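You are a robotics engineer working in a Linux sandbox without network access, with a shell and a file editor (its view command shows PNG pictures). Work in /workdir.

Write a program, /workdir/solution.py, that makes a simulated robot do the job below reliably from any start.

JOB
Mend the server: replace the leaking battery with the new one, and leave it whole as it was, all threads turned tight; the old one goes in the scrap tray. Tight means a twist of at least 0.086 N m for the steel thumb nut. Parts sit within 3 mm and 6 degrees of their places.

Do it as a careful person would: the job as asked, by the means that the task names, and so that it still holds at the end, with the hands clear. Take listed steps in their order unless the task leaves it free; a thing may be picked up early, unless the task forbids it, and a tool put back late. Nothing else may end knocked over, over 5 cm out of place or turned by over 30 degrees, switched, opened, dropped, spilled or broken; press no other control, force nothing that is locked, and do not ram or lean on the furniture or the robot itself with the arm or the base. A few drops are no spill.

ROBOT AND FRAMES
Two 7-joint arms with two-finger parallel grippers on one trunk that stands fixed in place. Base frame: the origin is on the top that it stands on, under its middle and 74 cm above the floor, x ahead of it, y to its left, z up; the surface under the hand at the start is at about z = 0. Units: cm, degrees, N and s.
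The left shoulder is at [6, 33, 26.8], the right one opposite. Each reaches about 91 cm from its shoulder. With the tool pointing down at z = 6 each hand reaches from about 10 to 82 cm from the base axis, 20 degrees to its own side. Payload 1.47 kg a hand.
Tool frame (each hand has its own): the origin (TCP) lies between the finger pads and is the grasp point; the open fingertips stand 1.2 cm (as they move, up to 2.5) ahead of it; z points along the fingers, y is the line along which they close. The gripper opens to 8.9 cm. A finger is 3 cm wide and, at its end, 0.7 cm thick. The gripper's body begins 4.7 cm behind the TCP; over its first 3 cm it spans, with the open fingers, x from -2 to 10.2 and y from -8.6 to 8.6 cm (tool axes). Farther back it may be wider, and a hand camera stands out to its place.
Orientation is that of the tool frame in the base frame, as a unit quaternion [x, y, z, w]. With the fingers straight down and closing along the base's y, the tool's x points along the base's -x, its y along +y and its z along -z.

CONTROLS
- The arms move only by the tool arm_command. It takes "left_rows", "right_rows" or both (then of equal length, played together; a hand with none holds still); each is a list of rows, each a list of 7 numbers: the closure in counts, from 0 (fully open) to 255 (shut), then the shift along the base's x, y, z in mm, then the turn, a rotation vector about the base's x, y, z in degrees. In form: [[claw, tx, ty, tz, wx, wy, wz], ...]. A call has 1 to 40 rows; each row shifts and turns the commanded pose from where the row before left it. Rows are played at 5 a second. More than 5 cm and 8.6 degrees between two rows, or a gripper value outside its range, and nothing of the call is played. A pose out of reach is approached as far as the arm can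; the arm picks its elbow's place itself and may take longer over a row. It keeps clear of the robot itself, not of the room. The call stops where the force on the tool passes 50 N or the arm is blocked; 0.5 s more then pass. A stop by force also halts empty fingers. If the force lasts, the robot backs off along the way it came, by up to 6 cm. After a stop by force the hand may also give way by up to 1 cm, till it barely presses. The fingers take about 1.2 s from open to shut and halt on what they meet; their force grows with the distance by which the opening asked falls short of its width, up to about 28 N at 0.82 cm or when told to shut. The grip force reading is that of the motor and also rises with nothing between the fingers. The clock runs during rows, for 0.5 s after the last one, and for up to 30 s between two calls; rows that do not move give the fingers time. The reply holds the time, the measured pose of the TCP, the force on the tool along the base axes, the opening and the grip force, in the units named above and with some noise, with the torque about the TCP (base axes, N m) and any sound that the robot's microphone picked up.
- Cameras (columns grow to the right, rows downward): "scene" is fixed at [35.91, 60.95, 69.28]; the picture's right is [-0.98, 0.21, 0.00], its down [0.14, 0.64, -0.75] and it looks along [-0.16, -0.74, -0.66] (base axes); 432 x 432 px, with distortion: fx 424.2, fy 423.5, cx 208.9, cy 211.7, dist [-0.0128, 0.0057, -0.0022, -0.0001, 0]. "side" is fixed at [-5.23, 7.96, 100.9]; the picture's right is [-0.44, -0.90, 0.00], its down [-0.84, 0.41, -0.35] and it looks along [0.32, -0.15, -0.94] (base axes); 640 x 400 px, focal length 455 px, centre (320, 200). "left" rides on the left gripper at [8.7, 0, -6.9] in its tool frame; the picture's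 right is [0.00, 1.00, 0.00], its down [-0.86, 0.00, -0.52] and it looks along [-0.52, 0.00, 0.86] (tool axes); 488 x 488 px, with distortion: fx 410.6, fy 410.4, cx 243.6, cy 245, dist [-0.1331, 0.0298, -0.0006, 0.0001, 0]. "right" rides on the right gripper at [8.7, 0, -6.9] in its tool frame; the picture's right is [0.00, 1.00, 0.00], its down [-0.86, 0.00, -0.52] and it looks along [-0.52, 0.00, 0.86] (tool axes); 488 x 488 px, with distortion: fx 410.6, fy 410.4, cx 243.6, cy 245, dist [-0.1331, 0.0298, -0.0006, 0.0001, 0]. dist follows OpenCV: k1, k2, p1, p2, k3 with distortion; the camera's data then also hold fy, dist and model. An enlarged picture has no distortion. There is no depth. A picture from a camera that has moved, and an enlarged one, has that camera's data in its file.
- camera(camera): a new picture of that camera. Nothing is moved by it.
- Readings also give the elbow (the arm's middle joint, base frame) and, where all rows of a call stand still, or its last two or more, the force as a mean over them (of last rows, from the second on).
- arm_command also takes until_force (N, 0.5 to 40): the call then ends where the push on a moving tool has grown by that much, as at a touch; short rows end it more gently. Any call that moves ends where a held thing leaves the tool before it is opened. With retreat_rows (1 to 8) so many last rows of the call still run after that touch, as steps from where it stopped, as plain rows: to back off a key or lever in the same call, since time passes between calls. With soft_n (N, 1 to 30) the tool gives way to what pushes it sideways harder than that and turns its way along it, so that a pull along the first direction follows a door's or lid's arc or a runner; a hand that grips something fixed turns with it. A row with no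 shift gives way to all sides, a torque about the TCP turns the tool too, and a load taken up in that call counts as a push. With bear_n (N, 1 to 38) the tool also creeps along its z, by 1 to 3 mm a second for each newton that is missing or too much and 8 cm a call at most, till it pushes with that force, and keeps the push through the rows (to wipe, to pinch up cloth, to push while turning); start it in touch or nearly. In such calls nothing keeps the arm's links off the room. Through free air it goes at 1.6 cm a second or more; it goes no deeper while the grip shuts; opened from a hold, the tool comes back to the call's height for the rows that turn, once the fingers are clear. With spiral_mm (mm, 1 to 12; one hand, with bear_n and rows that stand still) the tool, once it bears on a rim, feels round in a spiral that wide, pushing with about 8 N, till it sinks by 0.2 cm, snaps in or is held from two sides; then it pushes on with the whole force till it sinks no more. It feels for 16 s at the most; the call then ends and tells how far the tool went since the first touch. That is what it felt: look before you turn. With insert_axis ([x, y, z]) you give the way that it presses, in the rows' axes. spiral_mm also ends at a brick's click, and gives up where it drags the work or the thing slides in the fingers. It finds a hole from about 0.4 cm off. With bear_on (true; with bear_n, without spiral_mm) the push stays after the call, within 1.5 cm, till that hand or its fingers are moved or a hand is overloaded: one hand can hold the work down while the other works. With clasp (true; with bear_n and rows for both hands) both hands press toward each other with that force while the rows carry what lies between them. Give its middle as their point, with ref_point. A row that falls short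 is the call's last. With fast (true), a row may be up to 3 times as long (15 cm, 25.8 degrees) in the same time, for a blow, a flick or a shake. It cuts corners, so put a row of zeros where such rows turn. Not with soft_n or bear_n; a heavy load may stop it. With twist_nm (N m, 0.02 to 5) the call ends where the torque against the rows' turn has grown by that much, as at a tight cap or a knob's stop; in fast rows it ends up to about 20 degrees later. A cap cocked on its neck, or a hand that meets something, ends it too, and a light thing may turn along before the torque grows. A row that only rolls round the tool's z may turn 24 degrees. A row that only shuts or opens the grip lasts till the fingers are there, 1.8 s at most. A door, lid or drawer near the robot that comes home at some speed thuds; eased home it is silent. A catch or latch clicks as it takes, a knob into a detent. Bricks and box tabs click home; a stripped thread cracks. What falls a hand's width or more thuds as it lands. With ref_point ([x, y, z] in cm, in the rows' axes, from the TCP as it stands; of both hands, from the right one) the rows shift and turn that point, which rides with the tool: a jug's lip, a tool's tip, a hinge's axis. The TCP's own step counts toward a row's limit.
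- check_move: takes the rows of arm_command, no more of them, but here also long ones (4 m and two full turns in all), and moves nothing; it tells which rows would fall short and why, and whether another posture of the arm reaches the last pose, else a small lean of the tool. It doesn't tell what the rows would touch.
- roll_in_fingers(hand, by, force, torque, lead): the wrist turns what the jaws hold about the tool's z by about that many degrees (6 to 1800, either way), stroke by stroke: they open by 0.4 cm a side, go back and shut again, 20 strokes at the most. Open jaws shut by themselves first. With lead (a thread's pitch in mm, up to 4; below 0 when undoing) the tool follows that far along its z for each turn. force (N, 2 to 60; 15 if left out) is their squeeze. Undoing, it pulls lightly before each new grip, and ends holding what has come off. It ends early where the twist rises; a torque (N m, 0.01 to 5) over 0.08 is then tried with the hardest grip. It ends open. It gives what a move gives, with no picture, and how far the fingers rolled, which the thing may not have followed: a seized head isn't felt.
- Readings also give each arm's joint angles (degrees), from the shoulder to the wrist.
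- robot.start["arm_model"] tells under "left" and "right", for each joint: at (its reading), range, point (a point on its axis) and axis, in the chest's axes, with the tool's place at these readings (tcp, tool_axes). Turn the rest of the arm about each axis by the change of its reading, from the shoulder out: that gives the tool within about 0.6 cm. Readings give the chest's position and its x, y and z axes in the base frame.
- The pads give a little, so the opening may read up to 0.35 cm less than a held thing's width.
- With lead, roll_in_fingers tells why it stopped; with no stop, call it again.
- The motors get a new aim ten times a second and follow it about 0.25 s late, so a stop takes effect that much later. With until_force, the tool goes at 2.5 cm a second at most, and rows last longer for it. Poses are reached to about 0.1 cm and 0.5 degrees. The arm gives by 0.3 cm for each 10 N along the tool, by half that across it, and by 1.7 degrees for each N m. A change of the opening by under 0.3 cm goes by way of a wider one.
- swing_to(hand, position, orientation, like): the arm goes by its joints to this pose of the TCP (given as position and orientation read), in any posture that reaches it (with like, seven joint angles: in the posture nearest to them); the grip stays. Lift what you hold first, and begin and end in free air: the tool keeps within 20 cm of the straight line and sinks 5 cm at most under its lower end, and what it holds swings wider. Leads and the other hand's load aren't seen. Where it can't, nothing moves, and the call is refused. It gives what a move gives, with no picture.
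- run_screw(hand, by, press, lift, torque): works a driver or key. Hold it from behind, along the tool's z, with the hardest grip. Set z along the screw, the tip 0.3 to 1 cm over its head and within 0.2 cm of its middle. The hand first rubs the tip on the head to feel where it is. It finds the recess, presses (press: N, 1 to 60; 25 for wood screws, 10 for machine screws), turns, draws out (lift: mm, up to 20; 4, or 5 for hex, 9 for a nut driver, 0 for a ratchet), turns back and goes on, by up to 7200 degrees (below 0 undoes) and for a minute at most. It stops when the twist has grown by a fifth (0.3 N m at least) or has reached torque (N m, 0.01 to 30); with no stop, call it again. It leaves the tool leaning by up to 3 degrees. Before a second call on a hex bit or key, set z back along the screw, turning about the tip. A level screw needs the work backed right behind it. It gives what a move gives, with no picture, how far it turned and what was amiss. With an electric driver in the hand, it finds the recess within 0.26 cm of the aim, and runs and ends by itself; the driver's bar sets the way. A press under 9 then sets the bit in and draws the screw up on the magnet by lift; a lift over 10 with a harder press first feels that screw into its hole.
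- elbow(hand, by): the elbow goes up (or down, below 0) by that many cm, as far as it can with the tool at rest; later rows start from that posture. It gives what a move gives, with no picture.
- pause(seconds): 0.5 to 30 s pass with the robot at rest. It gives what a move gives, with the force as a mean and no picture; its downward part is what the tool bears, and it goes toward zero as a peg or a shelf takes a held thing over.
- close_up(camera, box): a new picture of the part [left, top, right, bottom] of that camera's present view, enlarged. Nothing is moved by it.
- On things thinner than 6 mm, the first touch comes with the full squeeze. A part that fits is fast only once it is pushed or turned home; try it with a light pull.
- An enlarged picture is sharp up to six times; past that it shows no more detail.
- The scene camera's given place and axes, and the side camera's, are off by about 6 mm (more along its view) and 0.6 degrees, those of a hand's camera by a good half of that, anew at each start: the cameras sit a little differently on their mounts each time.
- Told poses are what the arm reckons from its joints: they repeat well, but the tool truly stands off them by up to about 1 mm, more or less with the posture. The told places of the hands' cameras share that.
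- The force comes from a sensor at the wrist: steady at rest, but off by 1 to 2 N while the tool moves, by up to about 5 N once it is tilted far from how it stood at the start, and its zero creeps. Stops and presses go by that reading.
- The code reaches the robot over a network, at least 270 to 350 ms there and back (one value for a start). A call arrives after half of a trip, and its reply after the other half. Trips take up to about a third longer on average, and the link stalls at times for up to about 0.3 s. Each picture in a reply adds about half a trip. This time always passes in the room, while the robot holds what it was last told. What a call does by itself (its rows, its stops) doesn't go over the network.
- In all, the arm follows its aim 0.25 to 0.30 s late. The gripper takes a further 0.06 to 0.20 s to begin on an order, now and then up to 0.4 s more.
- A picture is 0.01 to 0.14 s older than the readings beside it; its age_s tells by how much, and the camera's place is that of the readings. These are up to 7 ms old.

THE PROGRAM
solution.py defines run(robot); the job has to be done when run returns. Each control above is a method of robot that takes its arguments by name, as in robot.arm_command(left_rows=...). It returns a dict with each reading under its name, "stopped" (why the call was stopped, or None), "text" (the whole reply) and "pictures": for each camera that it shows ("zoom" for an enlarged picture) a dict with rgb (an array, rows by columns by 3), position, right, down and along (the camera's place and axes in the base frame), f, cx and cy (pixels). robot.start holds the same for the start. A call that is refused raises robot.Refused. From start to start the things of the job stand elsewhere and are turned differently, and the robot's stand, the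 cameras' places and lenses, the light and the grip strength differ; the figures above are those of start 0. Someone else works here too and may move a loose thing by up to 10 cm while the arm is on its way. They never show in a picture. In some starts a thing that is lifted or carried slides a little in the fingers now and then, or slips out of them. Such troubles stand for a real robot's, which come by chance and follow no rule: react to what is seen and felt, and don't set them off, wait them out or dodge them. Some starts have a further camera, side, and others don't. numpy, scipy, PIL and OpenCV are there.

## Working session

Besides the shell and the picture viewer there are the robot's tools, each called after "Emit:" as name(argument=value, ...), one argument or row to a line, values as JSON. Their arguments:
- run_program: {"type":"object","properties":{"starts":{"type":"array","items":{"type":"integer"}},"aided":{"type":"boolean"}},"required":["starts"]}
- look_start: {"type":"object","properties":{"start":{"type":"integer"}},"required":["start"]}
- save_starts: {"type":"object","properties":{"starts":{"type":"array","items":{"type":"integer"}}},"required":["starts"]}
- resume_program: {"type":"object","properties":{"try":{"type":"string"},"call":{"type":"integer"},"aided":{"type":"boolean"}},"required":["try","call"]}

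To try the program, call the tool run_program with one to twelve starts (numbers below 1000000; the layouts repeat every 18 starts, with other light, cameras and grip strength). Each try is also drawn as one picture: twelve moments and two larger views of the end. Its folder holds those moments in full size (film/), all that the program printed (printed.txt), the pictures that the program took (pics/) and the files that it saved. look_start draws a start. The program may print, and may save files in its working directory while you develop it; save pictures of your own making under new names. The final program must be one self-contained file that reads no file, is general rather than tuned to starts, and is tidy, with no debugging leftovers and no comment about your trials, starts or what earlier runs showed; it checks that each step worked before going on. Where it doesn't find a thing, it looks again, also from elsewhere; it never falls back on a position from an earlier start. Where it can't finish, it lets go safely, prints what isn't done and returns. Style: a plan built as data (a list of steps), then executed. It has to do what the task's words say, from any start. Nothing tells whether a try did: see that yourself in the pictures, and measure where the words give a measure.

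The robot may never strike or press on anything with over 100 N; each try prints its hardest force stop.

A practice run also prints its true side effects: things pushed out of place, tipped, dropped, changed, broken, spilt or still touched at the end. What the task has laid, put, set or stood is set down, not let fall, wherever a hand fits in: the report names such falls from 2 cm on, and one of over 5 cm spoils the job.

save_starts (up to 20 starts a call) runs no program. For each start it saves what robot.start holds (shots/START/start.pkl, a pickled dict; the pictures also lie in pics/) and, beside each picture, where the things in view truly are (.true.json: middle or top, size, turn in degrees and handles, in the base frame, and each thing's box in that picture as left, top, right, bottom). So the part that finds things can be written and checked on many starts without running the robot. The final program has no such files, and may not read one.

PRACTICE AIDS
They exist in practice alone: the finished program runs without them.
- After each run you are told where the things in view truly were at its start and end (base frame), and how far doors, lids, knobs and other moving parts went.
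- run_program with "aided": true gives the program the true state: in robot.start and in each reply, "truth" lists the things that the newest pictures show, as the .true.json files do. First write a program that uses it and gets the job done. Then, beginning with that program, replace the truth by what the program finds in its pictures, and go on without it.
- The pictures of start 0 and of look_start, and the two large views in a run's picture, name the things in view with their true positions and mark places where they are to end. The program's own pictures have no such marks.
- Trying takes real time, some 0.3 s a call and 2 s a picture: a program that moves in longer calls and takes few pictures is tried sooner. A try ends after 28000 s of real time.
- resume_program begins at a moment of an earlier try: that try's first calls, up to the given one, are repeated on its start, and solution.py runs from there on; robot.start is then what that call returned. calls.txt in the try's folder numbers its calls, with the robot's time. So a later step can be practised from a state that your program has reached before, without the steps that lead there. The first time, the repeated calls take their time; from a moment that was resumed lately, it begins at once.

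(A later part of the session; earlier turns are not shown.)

```bash
cd /workdir/dev; head -c 29000 src/5_job.py
```

```text
# ---------------------------------------------------------------------------- the job

AGREES, ROUGHLY_AGREES = 0.38, 0.3
LOOKOUTS = [(EASY_REACH, 45, -1), (36, 5, 1)]
AMONG_THINGS = 14.0
GENTLE_PACE = 0.15
SEATED = 0.25
TIGHT = 0.14
SWEEP_STEP = 10.0
BEARING_DOWN = 0.18
DETOUR = 5.0
BLOCKED = 25.0
CLASH_COST = (-1.5, -0.3, 0, 0.3), (0, 1, 10, 60)
OVERHANG = 2.5
NUT_ROOM = 0.9
NUT_OPENING = NUT_WIDTH + NUT_ROOM

PARTS = [
    ("server", BASE, None),
    ("scrap tray", TRAY, None),
    ("new battery", NEW_BATTERY, shift(z=1)),
    ("leaking battery", OLD_BATTERY, shift(z=1)),
    ("battery clamp", CLAMP, shift(z=1)),
    ("main board", MAIN_BOARD, shift(z=3.8)),
    ("drive board", DRIVE_BOARD, shift(z=6)),
    ("cover", COVER, shift(z=1)),
    ("left nut", NUT, shift(-ROD_X, 0, 7.8)),
    ("right nut", NUT, shift(ROD_X, 0, 7.8)),
]

Choice = namedtuple("Choice", "cost blocked stance grip goal final")


class Job:
    def __init__(self, robot):
        self.robot = robot
        self.arms = [Arm(robot, side) for side in ("right", "left")]
        self.stances = [Stance(arm, flip) for flip in (0, 1, -1) for arm in self.arms]
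        self.stance, self.view = None, None
        self.glances = itertools.cycle((0, 18, -18))
        self.bench = Bench(self.arms)
        self.parts = {name: Part(name, kind, seat) for name, kind, seat in PARTS}
        self.server, self.tray, self.spare, *built_in = self.parts.values()
        for part in built_in:
            part.join(self.server)

    @property
    def arm(self):
        return self.stance.arm if self.stance else self.arms[0]

    # ---- getting about

    def standing(self, *but):
        return [part for part in self.parts.values() if part.place is not None and not part.host
                and part is not self.arm.load and part not in but]

    def relief(self, *but):
        return self.bench.relief(self.standing(*but))

    def rise(self, poses, margin=1):
        """How far the hand and its load must rise from the poses to be clear of everything."""
        points = hand_points(self.arm.opening)
        if self.arm.load:
            points = np.r_[points, apply(self.arm.held, self.arm.load.kind.bulk)]
        return self.bench.overlap(self.relief(), poses, points, margin) + 1.5

    def hover(self, pose, least=0.0):
        """The lowest pose over the given one that is clear of everything."""
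        return shift(z=max(min(self.rise(pose), HIGH - pose[2, 3]), least)) @ pose

    def awkwardness(self, stance, poses, opening, relief, lift=0.0):
        """The cost of working at these poses: strain on the arm, and things in the hand's way."""
        bench, cost = self.bench, np.array(stance.leaning(poses))
        for rise, back in ((lift, 0), (0, WRIST_BACK)):
            usable = np.isfinite(cost)
            cost[usable] += stance.strain(shift(z=rise) @ erect(poses[usable], back), bench.right_limit) / 2
        usable, points = np.isfinite(cost), hand_points(opening)
        if usable.any():
            poses = poses[usable]
            from_column = norm(apply(poses, points)[..., :2] - stance.arm.base, axis=-1).min(-1)
            cost[usable] += (np.interp(from_column, (7, 7.7, 9.5), (40, 1, 0))
                             + 20 * bench.overlap(relief, poses, points, 0).clip(0, 2)
                             + bench.overlap(relief, poses, points, 2).clip(0, 1))
            for links, points in (poses, HEEL_POINTS), (stance.wrist(poses), WRIST_POINTS):
                cost[usable] += 20 * bench.overlap(relief.clip(0, 18), links, points, 2).clip(0, 2)
            if stance.flipped:
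                cost[usable] += bench.overlap(relief, stance.forearm(poses), np.zeros((1, 3)), 7).clip(0, 2)
        return cost

    def way_to(self, pose, floor=0):
        """The poses that lead there, a row apart, over that height and whatever stands between."""
        arm = self.arm
        route = self.stance.route(arm.aim, pose)
        needed = np.clip(self.rise(route), floor, HIGH)
        if arm.load:
            needed = ndimage.maximum_filter1d(needed, 3)
            needed[[0, -1]] = np.maximum(needed[[0, -1]], (arm.aim[2, 3], pose[2, 3]))
            steps = np.arange(len(route))
            route[:, 2, 3] = (needed - 2.5 * abs(steps - steps[:, None])).max(1)
        else:
            route[:, 2, 3] = np.maximum(np.linspace(arm.aim[2, 3], pose[2, 3], len(route)), needed.max())
        return line(arm.aim, *route, pose)

    def travel(self, pose):
        """Go there by the lowest way that the arm can take, feeling the way down among the things."""
        arm = self.arm
        path = self.require(*(self.way_to(pose, floor) for floor in (0, 12, 22)))
        heights = np.array([arm.aim, *path])[:, 2, 3]
        brink = np.flatnonzero(heights > min(heights.max(), AMONG_THINGS) - 0.5)[-1]
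        arm.play(path[:brink])
        arm.feel_along(path[brink:])
        self.stance.straighten()

    def require(self, *paths):
        """The first of the paths that the arm can follow."""
        for path in filter(self.arm.reaches, paths):
            return path
        self.stance.balks.append(paths[0][-1])
        raise Setback(f"the {self.arm.side} arm cannot reach there")

    def adopt(self, stance):
        """Work on in that stance; while the arms change over, there is none."""
        if stance is not self.stance:
            self.withdraw()
            for arm in self.arms:
                if arm is not stance.arm:
                    arm.park()
            stance.enter()
            self.stance = stance

    def change_cost(self, stance):
        return (0.8 * (stance is not self.stance) + 0.5 * (not stance.arm.calibrated)
                + 2.5 * stance.flipped + stance.setbacks ** 2 / 2)

    # ---- looking

    def view_from(self, pose):
        arm = self.arm
        if not arm.load:
            arm.set_fingers(WIDE_OPEN)
        self.travel(pose)
        self.view = arm.picture()
        if arm.load:
            for prism in arm.load.prisms:
                self.view.mask(apply(arm.tool @ arm.held, prism.corners), 6)
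        if arm.cast is not None:
            self.bench.carve(self.view)
        return self.view

    def panorama(self):
        """Views of the whole bench from high up, with both hands, each time in other directions."""
        views, turns = [], around(110, 55) + next(self.glances)
        for stance, (radius, bearing, way) in itertools.product(self.stances[:2], LOOKOUTS):
            self.adopt(stance)
            arm = self.arm
            poses = stance.pose(radius, bearing * arm.inward, HIGH, way * arm.inward * turns)
            fan = [self.view_from(pose) for pose in poses[np.isfinite(stance.strain(poses, self.bench.right_limit))]]
            if arm.cast is None:
                arm.cast = colour_cast(fan)
                for view in fan:
                    view.cast = arm.cast
                    self.bench.carve(view)
            views += fan
        return views

    def ring(self, stance, thing, height, ahead):
        """The poses round a thing, facing it from above, that a stance can take, in their order."""
        poses = hanging(*thing.middle[:2], height, np.arange(0, 360, 15)) @ shift(x=ahead)
        bearing, outs = stance.polar(thing.pose)[1], around(8, 4)
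        poses = np.array([spin(bearing) @ shift(x=out) @ spin(-bearing) @ poses for out in outs])
        cost = self.awkwardness(stance, poses, WIDE_OPEN, self.relief()) + 3 * (self.rise(poses, 2) > 0)
        best = (cost + np.abs(outs)[:, None] / 10).argmin(0), range(poses.shape[1])
        poses = poses[best][cost[best] < 3]
        return sorted(poses, key=lambda pose: stance.polar(pose)[3])

    def views_from(self, poses, count):
        """Views from so many of the poses, spread evenly, as far as the arm gets to them."""
        views, untried = [], list(range(len(poses)))
        for wanted in np.linspace(0, len(poses) - 1, count):
            for index in sorted(untried, key=lambda index: abs(index - wanted))[:4]:
                untried.remove(index)
                if self.arm.reaches(self.way_to(poses[index])):
                    views.append(self.view_from(poses[index]))
                    break
        return views

    def views_round(self, thing, height, way=1):
        """Views from round a thing's place, in the stance that has most room there."""
        self.adopt(max([self.stance] if self.arm.load else self.stances, key=lambda stance:
                       min(len(self.ring(stance, thing, height, 7)), 8) - self.change_cost(stance)))
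        if thing.seat is not None:
            self.calibrate(thing)
        return self.views_from(self.ring(self.stance, thing, height, 7)[::way], 4)

    def twins(self, thing):
        return [part for part in self.parts.values() if part.kind is thing.kind and part is not thing]

    def recognise(self, views, thing, centre, radius):
        """Find a thing on which at least two of the views agree, and note its place."""
        for guess in [guess for guess in sightings(views, thing, centre, radius) if self.bench.is_open(guess)][:4]:
            top = apply(guess, thing.kind.bulk * (1, 1, 0) + UP * thing.height)
            showing = sorted((view for view in views if view.shows(top).mean() > 0.45),
                             key=lambda view: norm(gap(view.pose, guess)[:3]) / view.shows(top).mean() ** 2)
            found = sorted((match([view], thing, guess, 1.2) for view in showing[:4]), key=lambda pair: -pair[1])
            for (pose, share), (other, other_share) in itertools.combinations(found, 2):
                if share > AGREES and other_share > ROUGHLY_AGREES and near(pose, other, 2.5, 5):
                    thing.found(pose, thing.place)
                    return True
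        return False

    def search(self, views, part, places, guesses):
        for view, twin in itertools.product(views, self.twins(part)):
            view.mask(twin.corners, 2)
        return Search(views, part.kind, [thing.body for thing in self.standing(part)]).run(places, guesses)

    def locate(self, views, part, centre, radius):
        """Like recognise, for a part that may have fallen; what the views suggest is seen from close by."""
        before, undone = part.place, THREAD_LENGTH * part.kind.round
        seat = self.server.pose @ part.seat @ shift(z=undone)
        places = self.bench.places[ndimage.minimum_filter(self.bench.heights, 3) < 3]
        left = places[norm(places - centre, axis=1) < radius]
        guesses = [seat, before] + [match(views, part, guess, 1.2)[0]
                                    for guess in sightings(views, part, centre, radius)[:3]]
        for _ in range(3):
            part.place, _ = self.search(views, part, left, guesses)
            close = self.views_round(part, part.corners[:, 2].max() + 11, -1)
            nearby = places[norm(places - part.middle[:2], axis=1) < 4]
            if len(close) > 1 and len(nearby):
                pose, share = self.search(close, part, nearby, [part.place])
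                if share > (AGREES if part.kind in ROUNDED else 0.5):
                    part.found(part.kind.grounded(pose), before)
                    if pose[2, 2] > 0.98 and near(part.pose, seat, 0.35, 180 if part.kind.round else 5):
                        part.join(self.server, undone)
                    return True
            left, guesses = left[norm(left - part.middle[:2], axis=1) > 3], []
        part.place = before
        return False

    def find(self, thing):
        """Look for a thing round where it was, and failing that, all over the bench."""
        seek, centre = self.recognise if thing.seat is None else self.locate, thing.middle[:2]
        views = self.views_round(thing, 27)
        if views and seek(views, thing, centre, 17):
            return
        if self.arm.load:
            self.lay_aside(self.arm.load)
        if not seek(self.panorama(), thing, centre, 45):
            raise Setback(f"the {thing.name} is nowhere to be seen")

    def vantage(self, thing, pose):
        """A pose near the given one from which the camera sees the thing past fingers and load."""
        arm = self.arm
        opening = arm.opening if arm.load else WIDE_OPEN
        offsets = grid((0, -3, -6, -9, 3, 6), (0, -4, 4, -8, 8, -12, 12), (0, -3, -7))
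        poses = self.hover(erect(pose), 2) @ upright(*offsets.T, 0)
        sight = View(self.robot.start["pictures"][arm.side], arm.mount)
        sight.told = arm.camera
        for corners in finger_corners(opening):
            sight.mask(corners, 6)
        for prism in arm.load.prisms if arm.load else ():
            sight.mask(apply(arm.held, prism.corners), 6)
        points = apply(thing.pose, wireframe(thing.prisms, 7))
        clear = cv2.blur(sight.clear, (41, 41), borderType=cv2.BORDER_CONSTANT)
        shown = sample(clear, sight.project(apply(inv(poses), points))).mean(1)
        cost = (0.1 * self.awkwardness(self.stance, poses, opening, self.relief()) - shown
                + 0.1 * self.rise(poses).clip(0) + 0.012 * norm(offsets, axis=1))
        return self.hover(poses[cost.argmin()])

    def inspect(self, thing, pose):
        """Measure where exactly a thing stands, from near the pose at which it is to be worked on."""
        views = [self.view_from(self.vantage(thing, pose))]
        found, share = match(views, thing, thing.pose, 0.8 if thing.examined else 1.6)
        if share < (AGREES if found[2, 2] > 0.95 else ROUGHLY_AGREES) or likeness(views, thing, found) < 0.25:
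            thing.lost = True
            raise Setback(f"the {thing.name} is not where it was")
        thing.place = found
        settle_facing(views, thing)

    def calibrate(self, thing):
        """Learn how the camera truly sits on the hand, from views all round a thing that stands."""
        arm, wanted = self.arm, thing
        if arm.calibrated:
            return
        if not thing.stands:
            thing = max(self.standing(wanted), key=lambda other: other.stands * (
                min(len(self.ring(self.stance, other, other.height + 4, -1)), 14) - 4 * other.kind.round
                + min(norm(other.middle - wanted.middle), 16)))
        views = (self.views_from(self.ring(self.stance, thing, thing.height + 13, 7), 3)
                 + self.views_from(self.ring(self.stance, thing, thing.height + 4, -1)[::-1], 4))
        if len(views) < 4:
            raise Setback(f"the {arm.side} hand has no room round the {thing.name}")
        alone = [match([view], thing, thing.pose, 1.5, LEVEL) for view in views]
        views = [view for view, (_, share) in zip(views, alone) if share > ROUGHLY_AGREES]
        poses = [pose for pose, share in alone if share > ROUGHLY_AGREES]
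        if len(views) >= 4:
            rows = np.concatenate([np.c_[np.eye(3, 2), -view.told[:3, :3]] for view in views])
            solved = np.linalg.lstsq(rows, np.ravel([pose[:3, 3] for pose in poses]), rcond=0.05)[0]
            for view in views:
                view.mount = shift(*solved[2:])
            pose = upright(*solved[:2], 0, yaw_of(poses[-1]))
            pose, share = fit(views, thing.prisms, pose, (1, 1, 0.001, 0.1, 0.1, 5, *MOUNT_SLACK),
                              reaches=(9, 7, 5, 4, 3, 2, 2))
            if share > AGREES:
                thing.place = pose
                settle_facing(views, thing)
                arm.mount, arm.calibrated = views[0].mount, True
                return
        thing.lost = True
        raise Setback(f"the views of the {thing.name} do not agree")

    def measure_hold(self):
        """See whether the load has sunk or tipped between the fingers since it was taken up."""
        arm, kind = self.arm, self.arm.load.kind
        view, pinch = arm.picture(), shift(z=fingertip(arm.opening) - 0.5) @ twist([0, 0, 0, *ALONG_Z])
        tip = 0 if kind.round else 14 / kind.size[0]
        best = np.zeros(4)
        for slides in (grid([0], span(-0.3, 1.2, 0.05), [0], np.unique(around(12, 1) * tip)),
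                       grid(around(0.24, 0.04), around(0.24, 0.04), [0], np.unique(around(1.5, 0.5) * tip))):
            slides = best + slides
            mismatch = arm.imprint.mismatch(view, arm.tool @ pinch @ upright(*slides.T) @ inv(pinch) @ arm.held)
            best = slides[(mismatch + np.abs(slides) @ (0.3, 0.1, 0, 0.004)).argmin()]
        arm.held = pinch @ upright(*best) @ inv(pinch) @ arm.held

    # ---- choosing

    def crowded(self, part):
        """Whether another thing of the job is close to the part."""
        round_it = self.bench.under(part, 2.5)
        return any((round_it & self.bench.under(other, 0)).any() for other in self.standing(part))

    def spots(self, part, rest=np.eye(4), pitch=2):
        """Free places on the bench for a part that rests that way up, and what speaks against each."""
        bench, centre = self.bench, self.server.pose[:2, 3]
        free = np.minimum(ndimage.distance_transform_edt(self.relief(part) + bench.columns == 0),
                          ndimage.distance_transform_edt(bench.heights < 7) - OVERHANG)
        x, y, yaw = grid(span(8, 52, pitch), centre[1] + around(44, pitch), range(0, 360, 30)).T
        poses = upright(x, y, 0, yaw)[y > bench.right_limit + 3] @ rest
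        points = apply(poses, part.kind.bulk)
        room, from_server = bench.lookup(free, points).min(1), norm(points[..., :2] - centre, axis=2)
        taken = ndimage.maximum_filter(self.relief(part, self.server), 7) > 0
        crossed = bench.lookup(taken, np.linspace(centre, poses[:, :2, 3], 10)).mean(0)
        tall = apply(rest, part.kind.corners)[:, 2].max() > 5
        lanes = np.concatenate([np.linspace(centre, end.pose[:2, 3], 12) for end in (self.tray, self.spare)])
        from_lanes = norm(poses[:, None, :2, 3] - lanes, axis=2).min(1)
        cost = (0.3 * (6 + 6 * tall - room).clip(0) + 0.25 * (1 + tall) * (14 - from_server.min(1)).clip(0)
                + 0.15 * (8 - from_lanes).clip(0) + (from_server.mean(1) / 25) ** 2 + 2 * crossed)
        return poses[room >= 3], cost[room >= 3]

    def handling(self, ways, poses, relief, lift=9.0):
        """The costs of taking a part from each pose and of putting it there, each (stance, grip) way.

        Where the fingers would meet the bench first, the hand stays a little higher.
        """
        taking, putting = np.full((2, len(ways), len(poses)), np.inf, np.float32)
        for row, (stance, grip) in enumerate(ways if len(poses) else ()):
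            tool = poses[0] @ grip.pose
            rise = shortfall(tool, grip.width)
            if tool[2, 2] < -0.4 and rise < 1.4:
                putting[row] = 3 * rise + self.awkwardness(stance, shift(z=rise) @ poses @ grip.pose,
                                                           grip.width + FINGER_ROOM, relief, lift)
                taking[row] = putting[row] + (grip.cost if rise < 0.35 else np.inf)
        return taking, putting

    def choose(self, part, goals, costs, host, detours=False):
        """The first move on the least awkward way of a part to one of the goals.

        With detours, any grip may serve, and the part may be set down on the way, any way up.
        """
        arm, kind = self.arm, part.kind
        ways = list(itertools.product(self.stances, kind.grips if detours else kind.holds))
        lifts = {self.server: max(kind.entry + 2, 5)}
        if arm.load is part:
            first = np.r_[np.full(len(ways), np.inf), 0]
            ways.append((self.stance, arm.grip._replace(pose=inv(arm.held))))
        else:
            first = self.handling(ways, part.pose[None], self.bench.relief([]), lifts.get(part.host, 9))[0][:, 0]
            first[[bool(part.host) and not grip.exact for _, grip in ways]] = np.inf
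            others = [thing.body for thing in self.standing(part, part.host)]
            for row in np.flatnonzero(np.isfinite(first)):
                stance, grip = ways[row]
                depth = clash(part.pose @ grip.pose, grip.width, others)
                first[row] += (self.change_cost(stance) + np.interp(depth, *CLASH_COST)
                               + 4 * part.missed_widths.count(grip.width) ** 3)
        direct = costs + self.handling(ways, goals, self.relief(part, host), lifts.get(host, 9))[1]
        direct[[bool(host) and not grip.exact for _, grip in ways]] = np.inf
        onward, places = direct, goals
        if detours:
            relays = [self.spots(part, rest, 4) for rest in kind.rests]
            taking, putting = np.dstack([self.handling(ways, spots, self.relief(part)) for spots, _ in relays])
            spots, spot_costs = map(np.concatenate, zip(*relays))
            places = np.r_[goals, spots]
            for _ in range(3):
                rest_of_way = (taking + onward.min(1, keepdims=True, initial=np.inf)).min(0)
                onward = np.c_[direct, putting + spot_costs + DETOUR + rest_of_way]
        total = first[:, None] + onward
        if host and not (arm.load is part or part.square):
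            total[:, :len(goals)] = np.inf
        if not np.isfinite(total).any():
            return Choice(np.inf, True, None, None, None, False)
        row, column = np.unravel_index(total.argmin(), total.shape)
        return Choice(total.min(), first[row] > BLOCKED, *ways[row], places[column], column < len(goals))

    def fetch(self, part, goals, costs, host=None):
        """Take a part up so that it can be put at one of the goals, and tell which."""
        for _ in range(8):
            choice = self.choose(part, goals, costs, host)
            if choice.cost > 2 * DETOUR:
                few = slice(None, None, 5 if len(goals) > 500 else 1)
                choice = min(choice, self.choose(part, goals[few], costs[few], host, detours=True),
                             key=lambda choice: choice.cost)
            if choice.blocked and not (self.arm.load or part.host) and self.drag(part):
                continue
            if not choice.stance:
                break
            if self.arm.load is part or self.pick(part, choice):
                if choice.final:
                    return choice.goal
                self.set_down(part, choice.goal)
        raise Setback(f"no arm can bring the {part.name} to its place")

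    # ---- handling

    def grasp(self, part, grip):
        arm, pose = self.arm, part.pose @ grip.pose
        pose = shift(z=shortfall(pose, grip.width)) @ pose
        start = pose @ shift(z=apply(inv(pose), part.corners)[:, 2].min() - 3)
        arm.fingers(grip.width + FINGER_ROOM)
        self.travel(self.hover(start))
        self.require(line(arm.aim, start, pose))
        if part.square:
            arm.settle(start)
        if arm.go(start, pose, pace=0.4, until_force=2 * TOUCH) and not near(arm.tool, pose, 0.25, 3):
            self.stance.balks.append(pose)
            raise Setback(f"the hand met something on its way to the {part.name}")
        arm.fingers(0)
        if abs(arm.opening - grip.width) > 0.35:
            part.missed_widths.append(grip.width)
            raise Setback(f"the fingers missed the {part.name}")
        part.missed_widths = []

    def take_up(self, part, grip):
        """Note the gripped part as the arm's load, and how it sits and looks in the fingers."""
        arm = self.arm
        along, _, depth = (inv(arm.tool) @ part.pose @ grip.pose)[:3, 3]
        arm.load, arm.grip, arm.held = part, grip, shift(along, 0, depth) @ inv(grip.pose)
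        arm.imprint = Imprint(arm.picture(), arm.tool @ arm.held, part.prisms)

    def lifts(self):
        """Ease the load off what it lies on, square to itself or else straight up; False if it sticks."""
        arm, part, grasped = self.arm, self.arm.load, self.arm.aim
        square = part.pose[:3, 2] * np.sign(part.pose[2, 2])
        for way in [square, UP] if 0.6 < square[2] < 0.99 else [UP]:
            eased = shift(*way * np.clip(self.rise(grasped) - 1, 0, 0.6 * part.height)) @ grasped
            if not arm.go(eased, self.hover(eased), pace=0.5, until_force=5):
                return True
            arm.go(grasped, pace=GENTLE_PACE, until_force=2 * TOUCH)
        return False

    def pick(self, part, choice):
        """Take a part up as chosen; False if, seen from close by, it lies differently."""
        self.adopt(choice.stance)
        host, before = part.host, part.pose
        self.calibrate(host or part)
        self.inspect(host or part, before @ choice.grip.pose)
        if not near(before, part.pose, *((3, 15) if choice.cost < DETOUR else (0.5, 5))):
            return False
        grip = choice.grip._replace(exact=choice.grip.exact and part.square)
        self.grasp(part, grip)
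        part.leave()
        self.take_up(part, grip)
        if not self.lifts():
            self.arm.load = None
            if host:
                part.join(host)
            raise Setback(f"the {part.name} sticks")
        return True

    def way_out(self, part):
        """The shift along the bench that gives a part most room, pushing nothing but other parts."""
        shifts = span(0, 9, 0.5)[:, None, None] * spin(np.arange(0, 360, 15))[:, :3, 0]
        points = apply(part.pose, wireframe(part.prisms, 2)) + shifts[..., None, :]
        taken = self.bench.relief([]) + self.bench.columns > 0
        depths = ndimage.distance_transform_edt(taken) - ndimage.distance_transform_edt(~taken)
        fixed = np.maximum(inside([self.server.body, self.tray.body], points), self.bench.lookup(depths, points) / 2)
        contact = (fixed + 0.3).clip(0).sum(-1)
        room = -np.maximum(fixed, inside([thing.body for thing in self.standing(part)], points)).max(-1)
        room[np.maximum.accumulate(contact - np.minimum.accumulate(contact)) > 0.5] = -np.inf
        return shifts.reshape(-1, 3)[(room.clip(None, 4) - contact - norm(shifts, axis=2) / 12).argmax()]

    def drag(self, part):
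        """Pull a part that no grip fits into the open, bearing on its top; False if there is no way."""
        plumb, pull = part.middle + span(0, 9, 0.1)[:, None] * UP, self.way_out(part)
        top = plumb[inside([part.body], plumb) >= 0][-1]
        poses = hanging(*top + fingertip(0) * UP, np.arange(0, 360, 15))
        ends, others = np.array([poses, shift(*pull) @ poses]), [thing.body for thing in self.standing(part)]
        costs = np.interp(clash(ends, 0, others), *CLASH_COST).sum(0) + [
            self.change_cost(stance) + self.awkwardness(stance, ends, 0, self.bench.relief([])).sum(0)
            for stance in self.stances]
        if not pull.any() or costs.min() > BLOCKED:
            return False
        row, column = np.unravel_index(costs.argmin(), costs.shape)
        self.adopt(self.stances[row])
        arm = self.arm
        arm.fingers(0.2)
        self.travel(self.hover(poses[column], 2))
        self.require(line(arm.aim, *ends[:, column]))
        if arm.go(shift(z=-1) @ poses[column], pace=GENTLE_PACE, until_force=TOUCH):
            arm.bear_along(line(arm.aim, shift(*pull) @ arm.aim, pace=0.3))
        arm.go(self.hover(arm.aim, 3))
        part.place, part.lost = shift(*pull) @ part.place, True
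        self.find(part)
        return True

    def lower(self, goal, above, force=TOUCH):
        """Lower the load to that height over its goal, or until it touches; gives its height."""
        arm = self.arm
        arm.go(shift(z=above) @ goal @ inv(arm.held), pace=GENTLE_PACE, until_force=force)
        return arm.load.pose[2, 3] - goal[2, 3]

    def poise(self, goal, above):
        """Bring the load exactly over its goal, allowing for how it sits in the fingers."""
        arm = self.arm
        self.travel(self.hover(goal @ inv(arm.held), 2))
        self.measure_hold()
        self.require(line(arm.aim, goal @ inv(arm.held)))
        arm.settle(shift(z=above) @ goal @ inv(arm.held))

    def release(self, room=FINGER_ROOM):
        """Open the fingers by that much, draw them back and raise the hand clear."""
        arm = self.arm
        arm.load = None
        arm.fingers(min(arm.opening + room, WIDE_OPEN))
        back = arm.aim @ shift(z=-np.clip(self.hover(arm.aim)[2, 3] - arm.aim[2, 3], 0, 3))
        arm.go(back, self.hover(back))

    def set_down(self, part, goal):
        arm = self.arm
        rise = shortfall(goal @ inv(arm.held), arm.opening)
        self.poise(goal, rise + (3.2 if part.kind is OLD_BATTERY else 2.2))
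        height = self.lower(goal, -0.9)
        part.place, part.undone = shift(z=height * (height > rise + 0.6)) @ goal, 0.0
        part.lost = not arm.grip.exact or abs(height - rise) > 0.6
        self.release()
        if part.lost:
            self.find(part)

    def insert(self, part, seat, depth):
        """Lower the load into the server until it rests at that height over the seat."""
        arm = self.arm
        for _ in range(2):
            self.inspect(self.server, self.server.pose @ seat @ inv(arm.held))
            goal = self.server.pose @ seat
            self.poise(goal, max(part.kind.ent
```

```bash
cd /workdir/dev; tail -c +29001 src/5_job.py
```

```text
ry, part.height - 1.8) + 0.4)
            height = self.lower(goal, depth - 0.45)
            for radius in (0.15, 0.3):
                if height > depth + SEATED / 2:
                    arm.feel_round(radius)
                    height = self.lower(at_height(part.pose, goal[2, 3]), depth - 0.45, 2 * TOUCH)
            if abs(height - depth) <= SEATED:
                return
            arm.go(self.hover(arm.aim, 2), pace=0.5)
        self.lay_aside(part)
        raise Setback(f"the {part.name} does not go into the server")

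    def sits(self, part):
        """Look whether a part sits in its place in the server."""
        self.inspect(self.server, at_height(self.arm.aim, 0))
        rest = self.server.kind.prisms + [prism for other in self.server.stack if other is not part
                                          for prism in other.seated]
        pose, share = fit([self.view], part.prisms, part.pose, (0.1, 0.1, 0.1, 1, 1, 2),
                          [(self.server.pose, rest)])
        return share > ROUGHLY_AGREES and near(pose, part.pose, 0.25, 4)

    # ---- nuts

    def sweep(self, stance, nut):
        """The longest run of hand turns that are free at a nut, clockwise end first, and its cost."""
        radius, bearing, height, _ = stance.polar(
            self.server.pose @ nut.seat @ shift(z=nut.undone) @ NUT.holds[0].pose)
        poses = stance.pose(radius, bearing, height, around(150, SWEEP_STEP))
        cost = self.awkwardness(stance, poses, NUT_WIDTH + FINGER_ROOM, self.relief(self.server), 5)
        runs, count = ndimage.label(cost < 6)
        if not count:
            return poses[:0], np.inf
        run = runs == np.bincount(runs)[1:].argmax() + 1
        return poses[run], np.median(cost[run]) + 60 / run.sum()

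    def stroke(self, nut, way):
        """The pose to begin turning a nut at (way is 1 to undo it), and how far the hand can turn."""
        sweep = self.sweep(self.stance, nut)[0]
        poses = list(sweep[::way])
        while poses and not self.arm.reaches(self.way_to(poses[0])):
            del poses[0]
        while poses and not self.arm.reaches(self.way_to(poses[0]) + poses):
            del poses[-1]
        if len(poses) < 6:
            self.stance.balks += list(sweep)
            raise Setback(f"the {self.arm.side} hand has no room to turn the {nut.name}")
        return poses[0], SWEEP_STEP * (len(poses) - 1)

    def take_hold(self, nut, way):
        """Grip a nut on its rod, ready to turn it that way; gives the angle of a stroke."""
        self.adopt(min(self.stances, key=lambda stance: self.sweep(stance, nut)[1]
                       + self.change_cost(stance)))
        self.calibrate(self.server)
        pose, angle = self.stroke(nut, way)
        grip = NUT.holds[0]._replace(pose=inv(nut.pose) @ pose)
        self.inspect(self.server, pose @ spin(-20 * way))
        self.grasp(nut, grip)
        return angle

    def turns_tight(self):
        """Grip the nut and turn it on in small steps; True once the measured twist is high enough.

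        The hand bears down a little meanwhile, so that the server does not turn along.
        """
        arm = self.arm

        def twist_after(angle):
            arm.go(arm.aim @ spin(angle))
            return arm.torque[2]

        zero = np.mean([twist_after(0) for _ in range(3)])
        arm.fingers(0)
        arm.go(shift(z=-BEARING_DOWN) @ arm.aim)
        twists, tight = [], False
        while not tight and len(twists) < 20 and (len(twists) < 10 or np.mean(twists[-4:]) > 0.04):
            twists.append(twist_after(3) - zero)
            tight = sum(twists[-2:]) / 2 > TIGHT or sum(twists[-5:]) / 5 > 0.8 * TIGHT
        arm.go(shift(z=BEARING_DOWN) @ arm.aim)
        arm.fingers(NUT_OPENING)
        return tight

    def comes_off(self):
        """Pull lightly at the gripped nut; if its thread holds it, go back."""
        gripping = self.arm.aim
        held = self.arm.go(shift(z=0.7) @ gripping, pace=0.08, until_force=2.5)
        if held:
            self.arm.go(gripping)
        return not held

    # ---- the steps

    def survey(self):
        self.withdraw()
        self.bench = Bench(self.arms)
        views = self.panorama()
        for thing in (self.server, self.tray, self.spare):
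            if not self.recognise(views, thing, (25, 0), 70):
                raise Setback(f"the {thing.name} is nowhere to be seen")
            self.bench.heights[self.bench.under(thing, 2 + thing.height / 4)] = 0
        self.adopt(min(self.stances, key=lambda stance: self.change_cost(stance) + min(
            self.sweep(stance, self.parts[nut])[1] for nut in NUTS)))
        self.calibrate(self.server)

    def unscrew(self, nut):
        """Turn a nut off its rod. One that has fallen onto the rod binds, unless first turned in."""
        stroke = self.take_hold(nut, 1)
        arm, lead = self.arm, stroke / 360 * THREAD_LEAD
        if nut.undone >= THREAD_LENGTH:
            arm.roll(NUT_OPENING, stroke)
            arm.roll(0, -stroke, -lead)
            nut.undone -= lead
        turned = nut.undone / THREAD_LEAD * 360
        while turned < 2 * THREAD_ANGLE:
            before, nut.undone = nut.undone, min(nut.undone + lead, THREAD_LENGTH)
            if arm.roll(0, stroke, nut.undone - before, twist_nm=TIGHT if before else 1.0):
                raise Setback(f"the {nut.name} binds")
            turned += stroke
            if abs(arm.opening - NUT_WIDTH) > 0.35:
                raise Setback(f"the fingers lost the {nut.name}")
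            if turned > THREAD_ANGLE + 60 and self.comes_off():
                nut.leave()
                nut.place = arm.tool @ inv(NUT.holds[0].pose)
                self.take_up(nut, NUT.holds[0])
                arm.go(self.hover(arm.aim), pace=1)
                return
            arm.roll(NUT_OPENING, -stroke)
        raise Setback(f"the {nut.name} does not come off")

    def take_off(self, nut):
        if nut.host:
            self.unscrew(nut)
        self.lay_aside(nut)

    def lay_aside(self, part):
        if part not in self.standing() or not part.stands or self.crowded(part):
            self.set_down(part, self.fetch(part, *self.spots(part)))

    def scrapped(self, part):
        return (part in self.standing()
                and inside([(self.tray.pose, TRAY.prisms)], part.corners * (1, 1, 0.5)).min() > -0.1)

    def scrap(self, part):
        if not self.scrapped(part):
            x, yaw = grid((0, -1, 1), range(0, 360, 30)).T
            places = upright(x, 0, 0.3, yaw)
            goal = self.fetch(part, self.tray.pose @ places, 0.2 * abs(x) + 0.3 * (yaw % 180 > 0), self.tray)
            place = inv(self.tray.pose) @ goal
            self.inspect(self.tray, goal @ inv(self.arm.held))
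            self.set_down(part, self.tray.pose @ place)
            self.inspect(part, at_height(self.arm.aim, 0))
        if not self.scrapped(part):
            raise Setback(f"the {part.name} does not lie in the tray")

    def put_in(self, part):
        if part.host and self.sits(part):
            return
        self.fetch(part, (self.server.pose @ part.seat)[None], np.zeros(1), self.server)
        self.insert(part, part.seat, 0)
        part.join(self.server)
        self.release()
        if not self.sits(part):
            raise Setback(f"the {part.name} does not sit right")

    def start_nut(self, nut):
        seats = self.server.pose @ nut.seat @ spin(np.arange(0, 360, 30))
        self.fetch(nut, seats, np.zeros(len(seats)), self.server)
        arm = self.arm
        pose, angle = self.stroke(nut, -1)
        self.insert(nut, nut.seat @ spin(yaw_of(pose @ arm.held) - yaw_of(self.server.pose)), THREAD_LENGTH)
        turns, axis = span(0, -angle, 8), frame(origin=nut.pose[:3, 3])
        path = list(axis @ upright(0, 0, turns / 360 * THREAD_LEAD - 0.04, turns) @ inv(axis) @ arm.aim)
        while len(path) > 2 and not arm.reaches(path):
            del path[-2:]
        arm.play(path, twist_nm=0.12)
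        if self.comes_off():
            self.lay_aside(nut)
            raise Setback(f"the thread has not taken the {nut.name}")
        nut.join(self.server, THREAD_LENGTH + turns[len(path) - 1] / 360 * THREAD_LEAD)
        self.release(NUT_ROOM)

    def tighten(self, nut):
        stroke = self.take_hold(nut, -1)
        arm, start = self.arm, shift(z=-nut.undone) @ self.arm.aim
        for _ in range(int(2 * THREAD_ANGLE / stroke)):
            snug = arm.roll(0, -stroke, -min(stroke / 360 * THREAD_LEAD, nut.undone), twist_nm=0.09)
            turned = (yaw_of(start) - yaw_of(arm.tool) + 20) % 360 - 20
            nut.undone = max(nut.undone - turned / 360 * THREAD_LEAD, 0)
            if snug:
                arm.fingers(NUT_OPENING)
                arm.go(shift(z=nut.undone) @ start @ spin(turned))
            arm.roll(NUT_OPENING, turned)
            if snug:
                if self.turns_tight():
                    nut.undone = 0.0
                    self.release(0)
                    if not self.sits(nut):
                        raise Setback(f"the {nut.name} is not down on the cover")
                    return
                arm.go(shift(z=nut.undone) @ start)
        raise Setback(f"the {nut.name} does not get tight")

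    def put_on(self, nut):
        if not nut.host:
            self.start_nut(nut)
        self.tighten(nut)

    def withdraw(self):
        """Leave the stance by its gate, or where the arm cannot get there, straight up."""
        if self.stance:
            arm, path = self.arm, self.way_to(self.stance.gate)
            self.stance = None
            arm.play(path if arm.reaches(path) else line(arm.aim, at_height(arm.aim, HIGH)))

    # ---- setbacks

    def recover(self):
        """Get the hand clear, and find whatever is no longer where it was."""
        load = self.arm.load
        if load and not self.lifts():
            load.lost = True
        if self.stance and (not load or load.lost):
            self.release(NUT_ROOM)
        for part in self.parts.values():
            if part.lost:
                self.find(part)

    def attempt(self, step):
        """Carry out a step, trying again after setbacks; gives the last of them if it fails."""
        trouble = None
        for stance in self.stances:
            stance.balks, stance.setbacks = [], 0
        for _ in range(ATTEMPTS):
            try:
                if trouble:
                    self.recover()
                return step.action(self, *(self.parts[name] for name in step.parts))
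            except (Setback, self.robot.Refused) as setback:
                trouble = setback
                if self.stance:
                    self.stance.setbacks += 1
        return trouble

    def give_up(self):
        try:
            if self.arm.load:
                self.lay_aside(self.arm.load)
            if self.stance:
                self.release(NUT_ROOM)
                self.withdraw()
        except (Setback, self.robot.Refused) as setback:
            print(f"Could not clear up: {setback}.")


# ---------------------------------------------------------------------------- the plan

Step = namedtuple("Step", "words action parts", defaults=[()])

ATTEMPTS = 8
NUTS = ["left nut", "right nut"]
LAYERS = ["cover", "drive board", "main board", "battery clamp"]
PLAN = [
    Step("find the server, the new battery and the scrap tray", Job.survey),
    *(Step(f"unscrew the {nut} and lay it aside", Job.take_off, [nut]) for nut in NUTS),
    *(Step(f"lay the {layer} aside", Job.lay_aside, [layer]) for layer in LAYERS),
    Step("put the leaking battery in the scrap tray", Job.scrap, ["leaking battery"]),
    Step("put in the new battery", Job.put_in, ["new battery"]),
    *(Step(f"put back the {layer}", Job.put_in, [layer]) for layer in reversed(LAYERS)),
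    *(Step(f"screw the {nut} on tight", Job.put_on, [nut]) for nut in NUTS),
    Step("take the hands clear", Job.withdraw),
]


def run(robot):
    job = Job(robot)
    for index, step in enumerate(PLAN):
        trouble = job.attempt(step)
        if trouble:
            job.give_up()
            print(f"Stopped: {trouble}. Not done: {'; '.join(left.words for left in PLAN[index:])}.")
            return
    print("The server is mended.")
```

```bash
cd /workdir/dev; cat mk.sh; cat shim.py; cat lg.sh; ls; W=300 ./lg.sh 039_start19 448 460 'sightings|truth|camer|adopt|calibr|fit|colour_sh'
```

```text
#!/bin/bash
cd /workdir/dev
cat src/*.py > sol.py
if [ "$1" = final ]; then cp sol.py ../solution.py; else (cat sol.py shim.py; echo "_STOP='$1'") > ../solution.py; fi
python -m pyflakes sol.py 2>/dev/null; python -c "import sol" && wc -l sol.py


# ======== dev shim
import time as _time, traceback as _tb, pickle as _pk, functools as _ft
np.set_printoptions(precision=2,suppress=True,linewidth=200)
_log=open('log.txt','w');_S={'n':0,'t':0,'pic':0}
def L(*a): _log.write(' '.join(str(x) for x in a)+'\n');_log.flush()
def _f(x):
    if isinstance(x,Part): return x.name
    if isinstance(x,Grip): return 'G%.1f%s'%(x.width,'E'*int(x.exact))
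    if isinstance(x,Choice): return ' '.join(map(_f,x))
    if isinstance(x,Stance): return x.arm.side+('F' if x.flipped else 'N')
    if isinstance(x,np.ndarray) and x.shape==(4,4):
        z=x[:3,2]*np.sign(x[2,2]);return '<%.2f %.2f %.2f y%.1f t%.1f,%.1f>'%(*x[:3,3],yaw_of(x),*np.degrees(z[:2])) if x[2,2]>.99 else '<%.2f %.2f %.2f y%.1f T%.1f>'%(*x[:3,3],yaw_of(x),np.degrees(np.arccos(max(x[2,2],-1))))
    if isinstance(x,np.ndarray) and x.size>8: return 'arr%s'%(x.shape,)
    if isinstance(x,(float,np.floating)): return '%.2f'%x
    if isinstance(x,(list,tuple)): 
        if len(x) and isinstance(x[0],View): return 'v'+','.join(str(getattr(v,'n','?')) for v in x[:7])
        if len(x) and isinstance(x[0],Prism): return 'P%d'%len(x)
        return '('+' '.join(_f(y) for y in x[:4])+')'
    return str(x)
def _wrap(owner,name,pre=False,nargs=9):
    fn=owner[name] if isinstance(owner,dict) else getattr(owner,name)
    k=0 if isinstance(owner,dict) else 1
    def w(*a,**kw):
        if pre: L(' >',name,*map(_f,a[k:k+nargs]))
        t=_time.process_time();r=fn(*a,**kw);t=_time.process_time()-t
        if not pre or r is not None: L(' =',name,*map(_f,a[k:k+nargs]),'->',_f(r),'(%.1fs)'%t if t>1 else '')
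        return r
    if isinstance(owner,dict): owner[name]=w
    else: setattr(owner,name,w)
class _Proxy:
    def __init__(s,r): s.r=r;s.start=r.start;s.Refused=r.Refused
    def __getattr__(s,name):
        def call(**kw):
            _S['n']+=1
            try: r=getattr(s.r,name)(**kw)
            except Exception as e: L('  #%d'%_S['n'],name,'REFUSED',e,str(kw)[:300]);raise
            h=kw.get('hand') or kw.get('camera') or ('left' if 'left_rows' in kw else 'right')
            if name=='check_move':
                if 'fall short' in r['text']: L('  #%d'%_S['n'],'CHECK',r['text'][:400])
            elif 'time_s' in r:
                T=frame(Rotation.from_quat(r[h+'_orientation']).as_matrix(),r[h+'_position'])
                ex=[l for l in r['text'].split('\n') if l and not l.startswith(('left_','right_','chest','time_s','left joints','right joints','stopped','truth'))]
                L('  #%d'%_S['n'],'t%.0f'%r['time_s'],name[:5],h[0],len(kw.get(h+'_rows',[])),{k:v for k,v in kw.items() if k in('until_force','twist_nm','bear_n','spiral_mm','soft_n')} or '',_f(T),'w',r[h+'_gripper_width'],'F',r[h+'_contact_force'],'Tz',r[h+'_torque'][2],'q',[round(a) for a in r[h+'_joint angles']],'el',[round(a) for a in r[h+'_elbow']],('STOP '+r['stopped'][8:110]) if r['stopped'] else '',ex or '')
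            if name in('camera','close_up') and r.get('truth'):
                t=r['truth'];t=t['things'] if isinstance(t,dict) else t
                L('  #%d'%_S['n'],'truth',[(o['name'].split()[-2][:4]+o['name'].split()[-1][:4],o['centre'],o['yaw'],o['tilt']) for o in t if 'centre' in o and o['name'] not in ('server leaflet','coffee mug')])
            return r
        return call
_vi=View.__init__
def _vinit(s,*a,**k): _vi(s,*a,**k);s.n=_S['n']
View.__init__=_vinit
_ap=Arm.picture
def _picture(s):
    v=_ap(s);job=_S['job']
    st={p.name:(p.place,p.host and p.host.name,p.undone) for p in job.parts.values()}
    _pk.dump(dict(rgb=cv2.imencode('.png',v.rgb.astype(np.uint8))[1],told=v.told,mount=v.mount,cast=v.cast,focal=v.focal,centre=v.centre,lens=v.lens,tool=s.tool,opening=s.opening,side=s.side,cal=s.calibrated,load=s.load and s.load.name,held=s.held,parts=st,stack=[p.name for p in job.server.stack],n=_S['n']),_S['views']);_S['views'].flush()
    return v
Arm.picture=_picture
for _n in ('sightings','colour_share'): _wrap(globals(),_n,nargs=3)
_wrap(globals(),'fit',nargs=3)
for _n in 'adopt find views_round inspect calibrate grasp poise set_down insert recover give_up drag'.split():
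    if hasattr(Job,_n): _wrap(Job,_n,True)
for _n in 'lower sits turns_tight take_hold lifts way_out'.split():
    if hasattr(Job,_n): _wrap(Job,_n)
_wrap(Job,'choose',nargs=1);_wrap(Search,'run',nargs=0);_wrap(Part,'found',nargs=1)
_mh=Job.measure_hold
def _mhold(s,*a):
    b=s.arm.held;r=_mh(s,*a);L(' = HOLD',s.arm.load.name,_f(b),'change',gap(b,s.arm.held),r);return r
Job.measure_hold=_mhold
def _sinit(s,*a): Exception.__init__(s,*a);L('!! SETBACK',*a);_S.setdefault('sb',[]).append('#%d %s'%(_S['n'],a[0]))
Setback.__init__=_sinit
_at=Job.attempt
def _attempt(s,step):
    _S['job']=s;L('== STEP',step.words,'call',_S['n'])
    r=_at(s,step)
    _pk.dump((s.bench.heights,s.bench.mat),open('bench.pkl','wb'))
    if step.action is Job.survey: _pk.dump((s.bench.heights,s.bench.mat),open('bench0.pkl','wb'));L('limit',s.bench.right_limit,'casts',[a.cast for a in s.arms])
    L('mounts',[untwist(a.mount) for a in s.arms]) if step.action is Job.withdraw else 0
    if _STOP and _STOP in step.words: raise SystemExit
    return r
Job.attempt=_attempt
_run=run
def run(robot):
    _S['views']=open('views.pkl','wb');t=_time.time()
    try: _run(_Proxy(robot))
    except SystemExit: pass
    except Exception: L(_tb.format_exc());print(_tb.format_exc()[-600:])
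    print('setbacks:',_S.get('sb',[])[:12],'cpu %.0f wall %.0f'%(_time.process_time(),_time.time()-t))
#!/bin/bash
# lg.sh run from to [pattern to drop]
awk -v a=$2 -v b=$3 '{ if (match($0,/^  #[0-9]+/)) n=substr($1,2)+0; if (n>=a && n<=b) print }' /workdir/runs/$1/log.txt | grep -Ev "${4:-truth}" | sed "s/arm_c //; s/'until_force'/uf/; s/'twist_nm'/tw/; s/, /,/g; s/\['stops so far: [0-9]*'\]//" | cut -c1-${W:-200}
cal14.pkl
drop1.py
drop2.py
drops.pkl
ed.py
fallen.pkl
flip.py
holds.pkl
kin.py
lg.sh
lib0.py
loc.pkl
mk.sh
mont.py
old
p2.py
probe1.py
rp.py
rs.py
sh.sh
shim.py
sol.py
src
t1.py
t10.py
t11.py
t12.py
t13.py
t14.py
t15.py
t16.py
t17.py
t18.py
t19.py
t2.py
t20.py
t21.py
t22.py
t23.py
t24.py
t25.py
t26.py
t27.py
t28.py
t29.py
t3.py
t30.py
t31.py
t4.py
t5.py
t6.py
t7.py
t8.py
t9.py
tz.py
util.py
v0.py
vw.py
  #451 t963 r 18  <39.97 3.86 26.99 y90.2 T180.0> w 8.86 F [0.3,-0.1,0.7] Tz 0.03 q [154,-28,-93,103,-29,77,-22] el [21,-34,53]  ['stops so far: 1,the hardest at 50 N']
  #455 t969 r 18  <36.22 -2.30 26.98 y-164.8 T179.9> w 8.86 F [0.5,-0.3,0.5] Tz 0.01 q [141,-54,-68,116,-48,91,-111] el [26,-43,46]  ['the right upper arm leant on something,up to 22 N','stops so far: 1,the hardest at 50 N']
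  #456 t971 elbow r 0  <36.21 -2.30 26.94 y-164.9 T179.8> w 8.86 F [0.7,-0.6,0.9] Tz 0.01 q [84,-11,-36,120,-7,70,-144] el [9,-35,56]  ['right hand out of reach,approached as far as the arm can: row 1','the right upper arm leant on something,up to 15 N','stops so far: 1,the hardest at 50 N']
 = views_round new battery 27 -> v444,448,452,457 
 = run -> (<39.26 -3.07 1.82 y-90.1 T86.4> 0.66) (6.6s)
 > views_round new battery 14.79 -1
  #460 t982 r 8  <36.42 -2.28 14.82 y-165.1 T179.7> w 8.86 F [0.5,-0.5,0.9] Tz 0.01 q [83,-1,-37,132,-1,49,-149] el [10,-30,56]  ['stops so far: 1,the hardest at 50 N']
```

```bash
cd /workdir/dev; W=300 ./lg.sh 039_start19 305 316 'sightings|truth|camer|adopt|calibr|fit|colour_sh'; echo; W=300 ./lg.sh 039_start15 368 384 'sightings|truth|camer|adopt|calibr|fit|colour_sh'
```

```text
 > grasp new battery G7.0
  #306 t657 l 1  <20.28 7.56 7.47 y-149.1 T179.6> w 8.32 F [0.3,0.5,0.8] Tz -0.02 q [-78,24,134,163,-29,37,-68] el [12,41,55]  
  #308 t661 l 11  <16.81 10.13 16.55 y-149.0 T150.1> w 8.32 F [0.2,0.3,0.6] Tz -0.04 q [-69,32,158,156,-37,77,-39] el [12,43,54]  
  #310 t667 l 24 {uf: 9.0} <16.79 10.17 5.28 y-149.0 T150.1> w 8.32 F [0.2,0.3,0.8] Tz -0.03 q [-58,13,140,162,-46,52,-28] el [10,33,56]  
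  #311 t668 l 1  <16.79 10.16 5.29 y-149.0 T150.1> w 8.32 F [0.2,0.2,0.8] Tz -0.03 q [-58,13,140,162,-46,53,-28] el [10,33,56]  
  #312 t671 l 10 {uf: 6.0} <18.28 10.98 2.45 y-149.4 T150.0> w 8.32 F [0.4,0.4,0.3] Tz -0.03 q [-59,5,137,163,-50,44,-27] el [9,30,56]  
  #313 t674 l 1  <18.08 10.93 2.92 y-149.6 T150.3> w 0.0 F [0.3,0.0,0.4] Tz -0.01 q [-59,7,137,163,-49,45,-28] el [9,31,56] STOP in row 1 (left hand): the force on the tool passed its limit at 50 N (the readings are from after the  ['stops so far: 1,the hardest at 50 N']
!! SETBACK the left arm did not get there
 > recover
  #314 t675 l 1  <18.08 10.85 2.93 y-149.6 T150.2> w 1.01 F [0.2,0.3,0.6] Tz -0.03 q [-59,7,137,163,-49,45,-28] el [9,31,56]  ['stops so far: 1,the hardest at 50 N']
  #315 t677 l 5  <16.77 10.10 16.72 y-149.6 T150.4> w 1.01 F [0.3,-0.1,0.7] Tz -0.02 q [-59,35,149,155,-41,81,-36] el [15,43,53]  ['stops so far: 1,the hardest at 50 N']
 = choose new battery -> inf True None None None False 
 = choose new battery -> 41.53 False leftN G7.0 <15.06 4.88 1.85 y-90.0 T90.0> False (7.2s)
 > inspect new battery <18.25 11.02 2.53 y-149.4 T150.0>

  #368 t751 r 5 {uf: 6.0} <21.10 -36.84 3.32 y-16.6 T179.8> w 5.12 F [0.1,0.5,0.5] Tz 0.01 q [66,65,-101,174,-104,-66,89] el [21,-11,40]  
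  #369 t753 r 1  <21.09 -36.84 3.31 y-16.7 T179.8> w 3.67 F [0.3,0.7,1.0] Tz 0.01 q [66,65,-101,174,-104,-66,89] el [21,-11,40]  
  #371 t756 r 6 {uf: 5} <21.08 -36.90 5.67 y-16.7 T179.8> w 3.67 F [0.3,0.5,-0.4] Tz 0.0 q [68,68,-108,173,-111,-70,92] el [20,-10,39]  
 = lifts -> True 
 > set_down new battery <24.00 -65.39 0.00 y90.0 t0.0,0.0>
 > poise <24.00 -65.39 0.00 y90.0 t0.0,0.0> 2.20
  #373 t759 r 8  <27.88 -42.95 10.84 y6.2 T179.6> w 3.67 F [0.4,0.8,-0.5] Tz 0.01 q [55,57,-107,151,-121,-68,79] el [24,-16,44]  
  #374 t767 r 14 {uf: 9.0} <25.93 -56.85 5.99 y65.3 T179.6> w 3.67 F [0.3,0.5,-0.4] Tz 0.0 q [10,36,-78,136,-129,-48,11] el [25,-35,50] STOP in row 9 (right hand): the force on the tool changed by as much as was asked; the commanded pose now l 
!! SETBACK the right hand met something
 > recover
  #375 t768 r 2 {uf: 5} <25.89 -56.77 5.96 y65.3 T179.6> w 3.67 F [0.4,0.3,0.6] Tz 0.0 q [10,36,-78,136,-129,-48,11] el [25,-35,50]  
 = lifts -> True 
 = choose new battery -> inf True None None None False 
 = choose new battery -> 43.93 False rightF G3.7E <24.00 -65.39 0.00 y90.0 t0.0,0.0> False (5.5s)
 > set_down new battery <24.00 -65.39 0.00 y90.0 t0.0,0.0>
 > poise <24.00 -65.39 0.00 y90.0 t0.0,0.0> 2.20
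  #377 t776 r 1  <25.89 -56.77 5.96 y65.3 T179.6> w 3.67 F [0.4,0.4,0.7] Tz 0.01 q [10,36,-78,136,-129,-48,11] el [25,-35,50]  
  #378 t777 r 7 {uf: 9.0} <25.84 -56.79 5.90 y65.3 T179.4> w 3.72 F [0.2,0.3,0.3] Tz 0.01 q [10,36,-78,136,-129,-48,10] el [25,-35,50] STOP in row 1 (right hand): the force on the tool changed by as much as was asked; the commanded pose now l 
!! SETBACK the right hand met something
 > recover
  #379 t778 r 2 {uf: 5} <25.91 -56.76 5.94 y65.4 T179.7> w 3.72 F [0.4,0.3,-0.4] Tz 0.01 q [11,36,-78,136,-129,-48,11] el [25,-35,50]  
 = lifts -> True 
 = choose new battery -> inf True None None None False 
 = choose new battery -> 43.93 False rightF G3.7E <24.00 -65.39 0.00 y90.0 t0.0,0.0> False (7.3s)
 > set_down new battery <24.00 -65.39 0.00 y90.0 t0.0,0.0>
 > poise <24.00 -65.39 0.00 y90.0 t0.0,0.0> 2.20
  #381 t787 r 1  <25.90 -56.76 5.94 y65.4 T179.7> w 3.67 F [0.2,0.2,-0.3] Tz 0.01 q [11,36,-78,136,-129,-48,11] el [25,-35,50]  
  #382 t789 r 7 {uf: 9.0} <25.89 -56.78 5.81 y65.5 T179.5> w 3.72 F [0.1,0.5,0.4] Tz 0.01 q [10,36,-77,136,-129,-48,10] el [25,-35,50] STOP in row 1 (right hand): the force on the tool changed by as much as was asked; the commanded pose now l 
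!! SETBACK the right hand met something
 > recover
  #383 t790 r 2 {uf: 5} <25.92 -56.76 5.86 y64.9 T179.7> w 3.72 F [0.3,0.4,-0.5] Tz 0.0 q [11,37,-78,136,-129,-48,11] el [25,-35,50]  
 = lifts -> True 
 = choose new battery -> inf True None None None False 
 = choose new battery -> 43.93 False rightF G3.7E <24.00 -65.39 0.00 y90.0 t0.0,0.0> False (5.8s)
 > set_down new battery <24.00 -65.39 0.00 y90.0 t0.0,0.0>
 > poise <24.00 -65.39 0.00 y90.0 t0.0,0.0> 2.20
```

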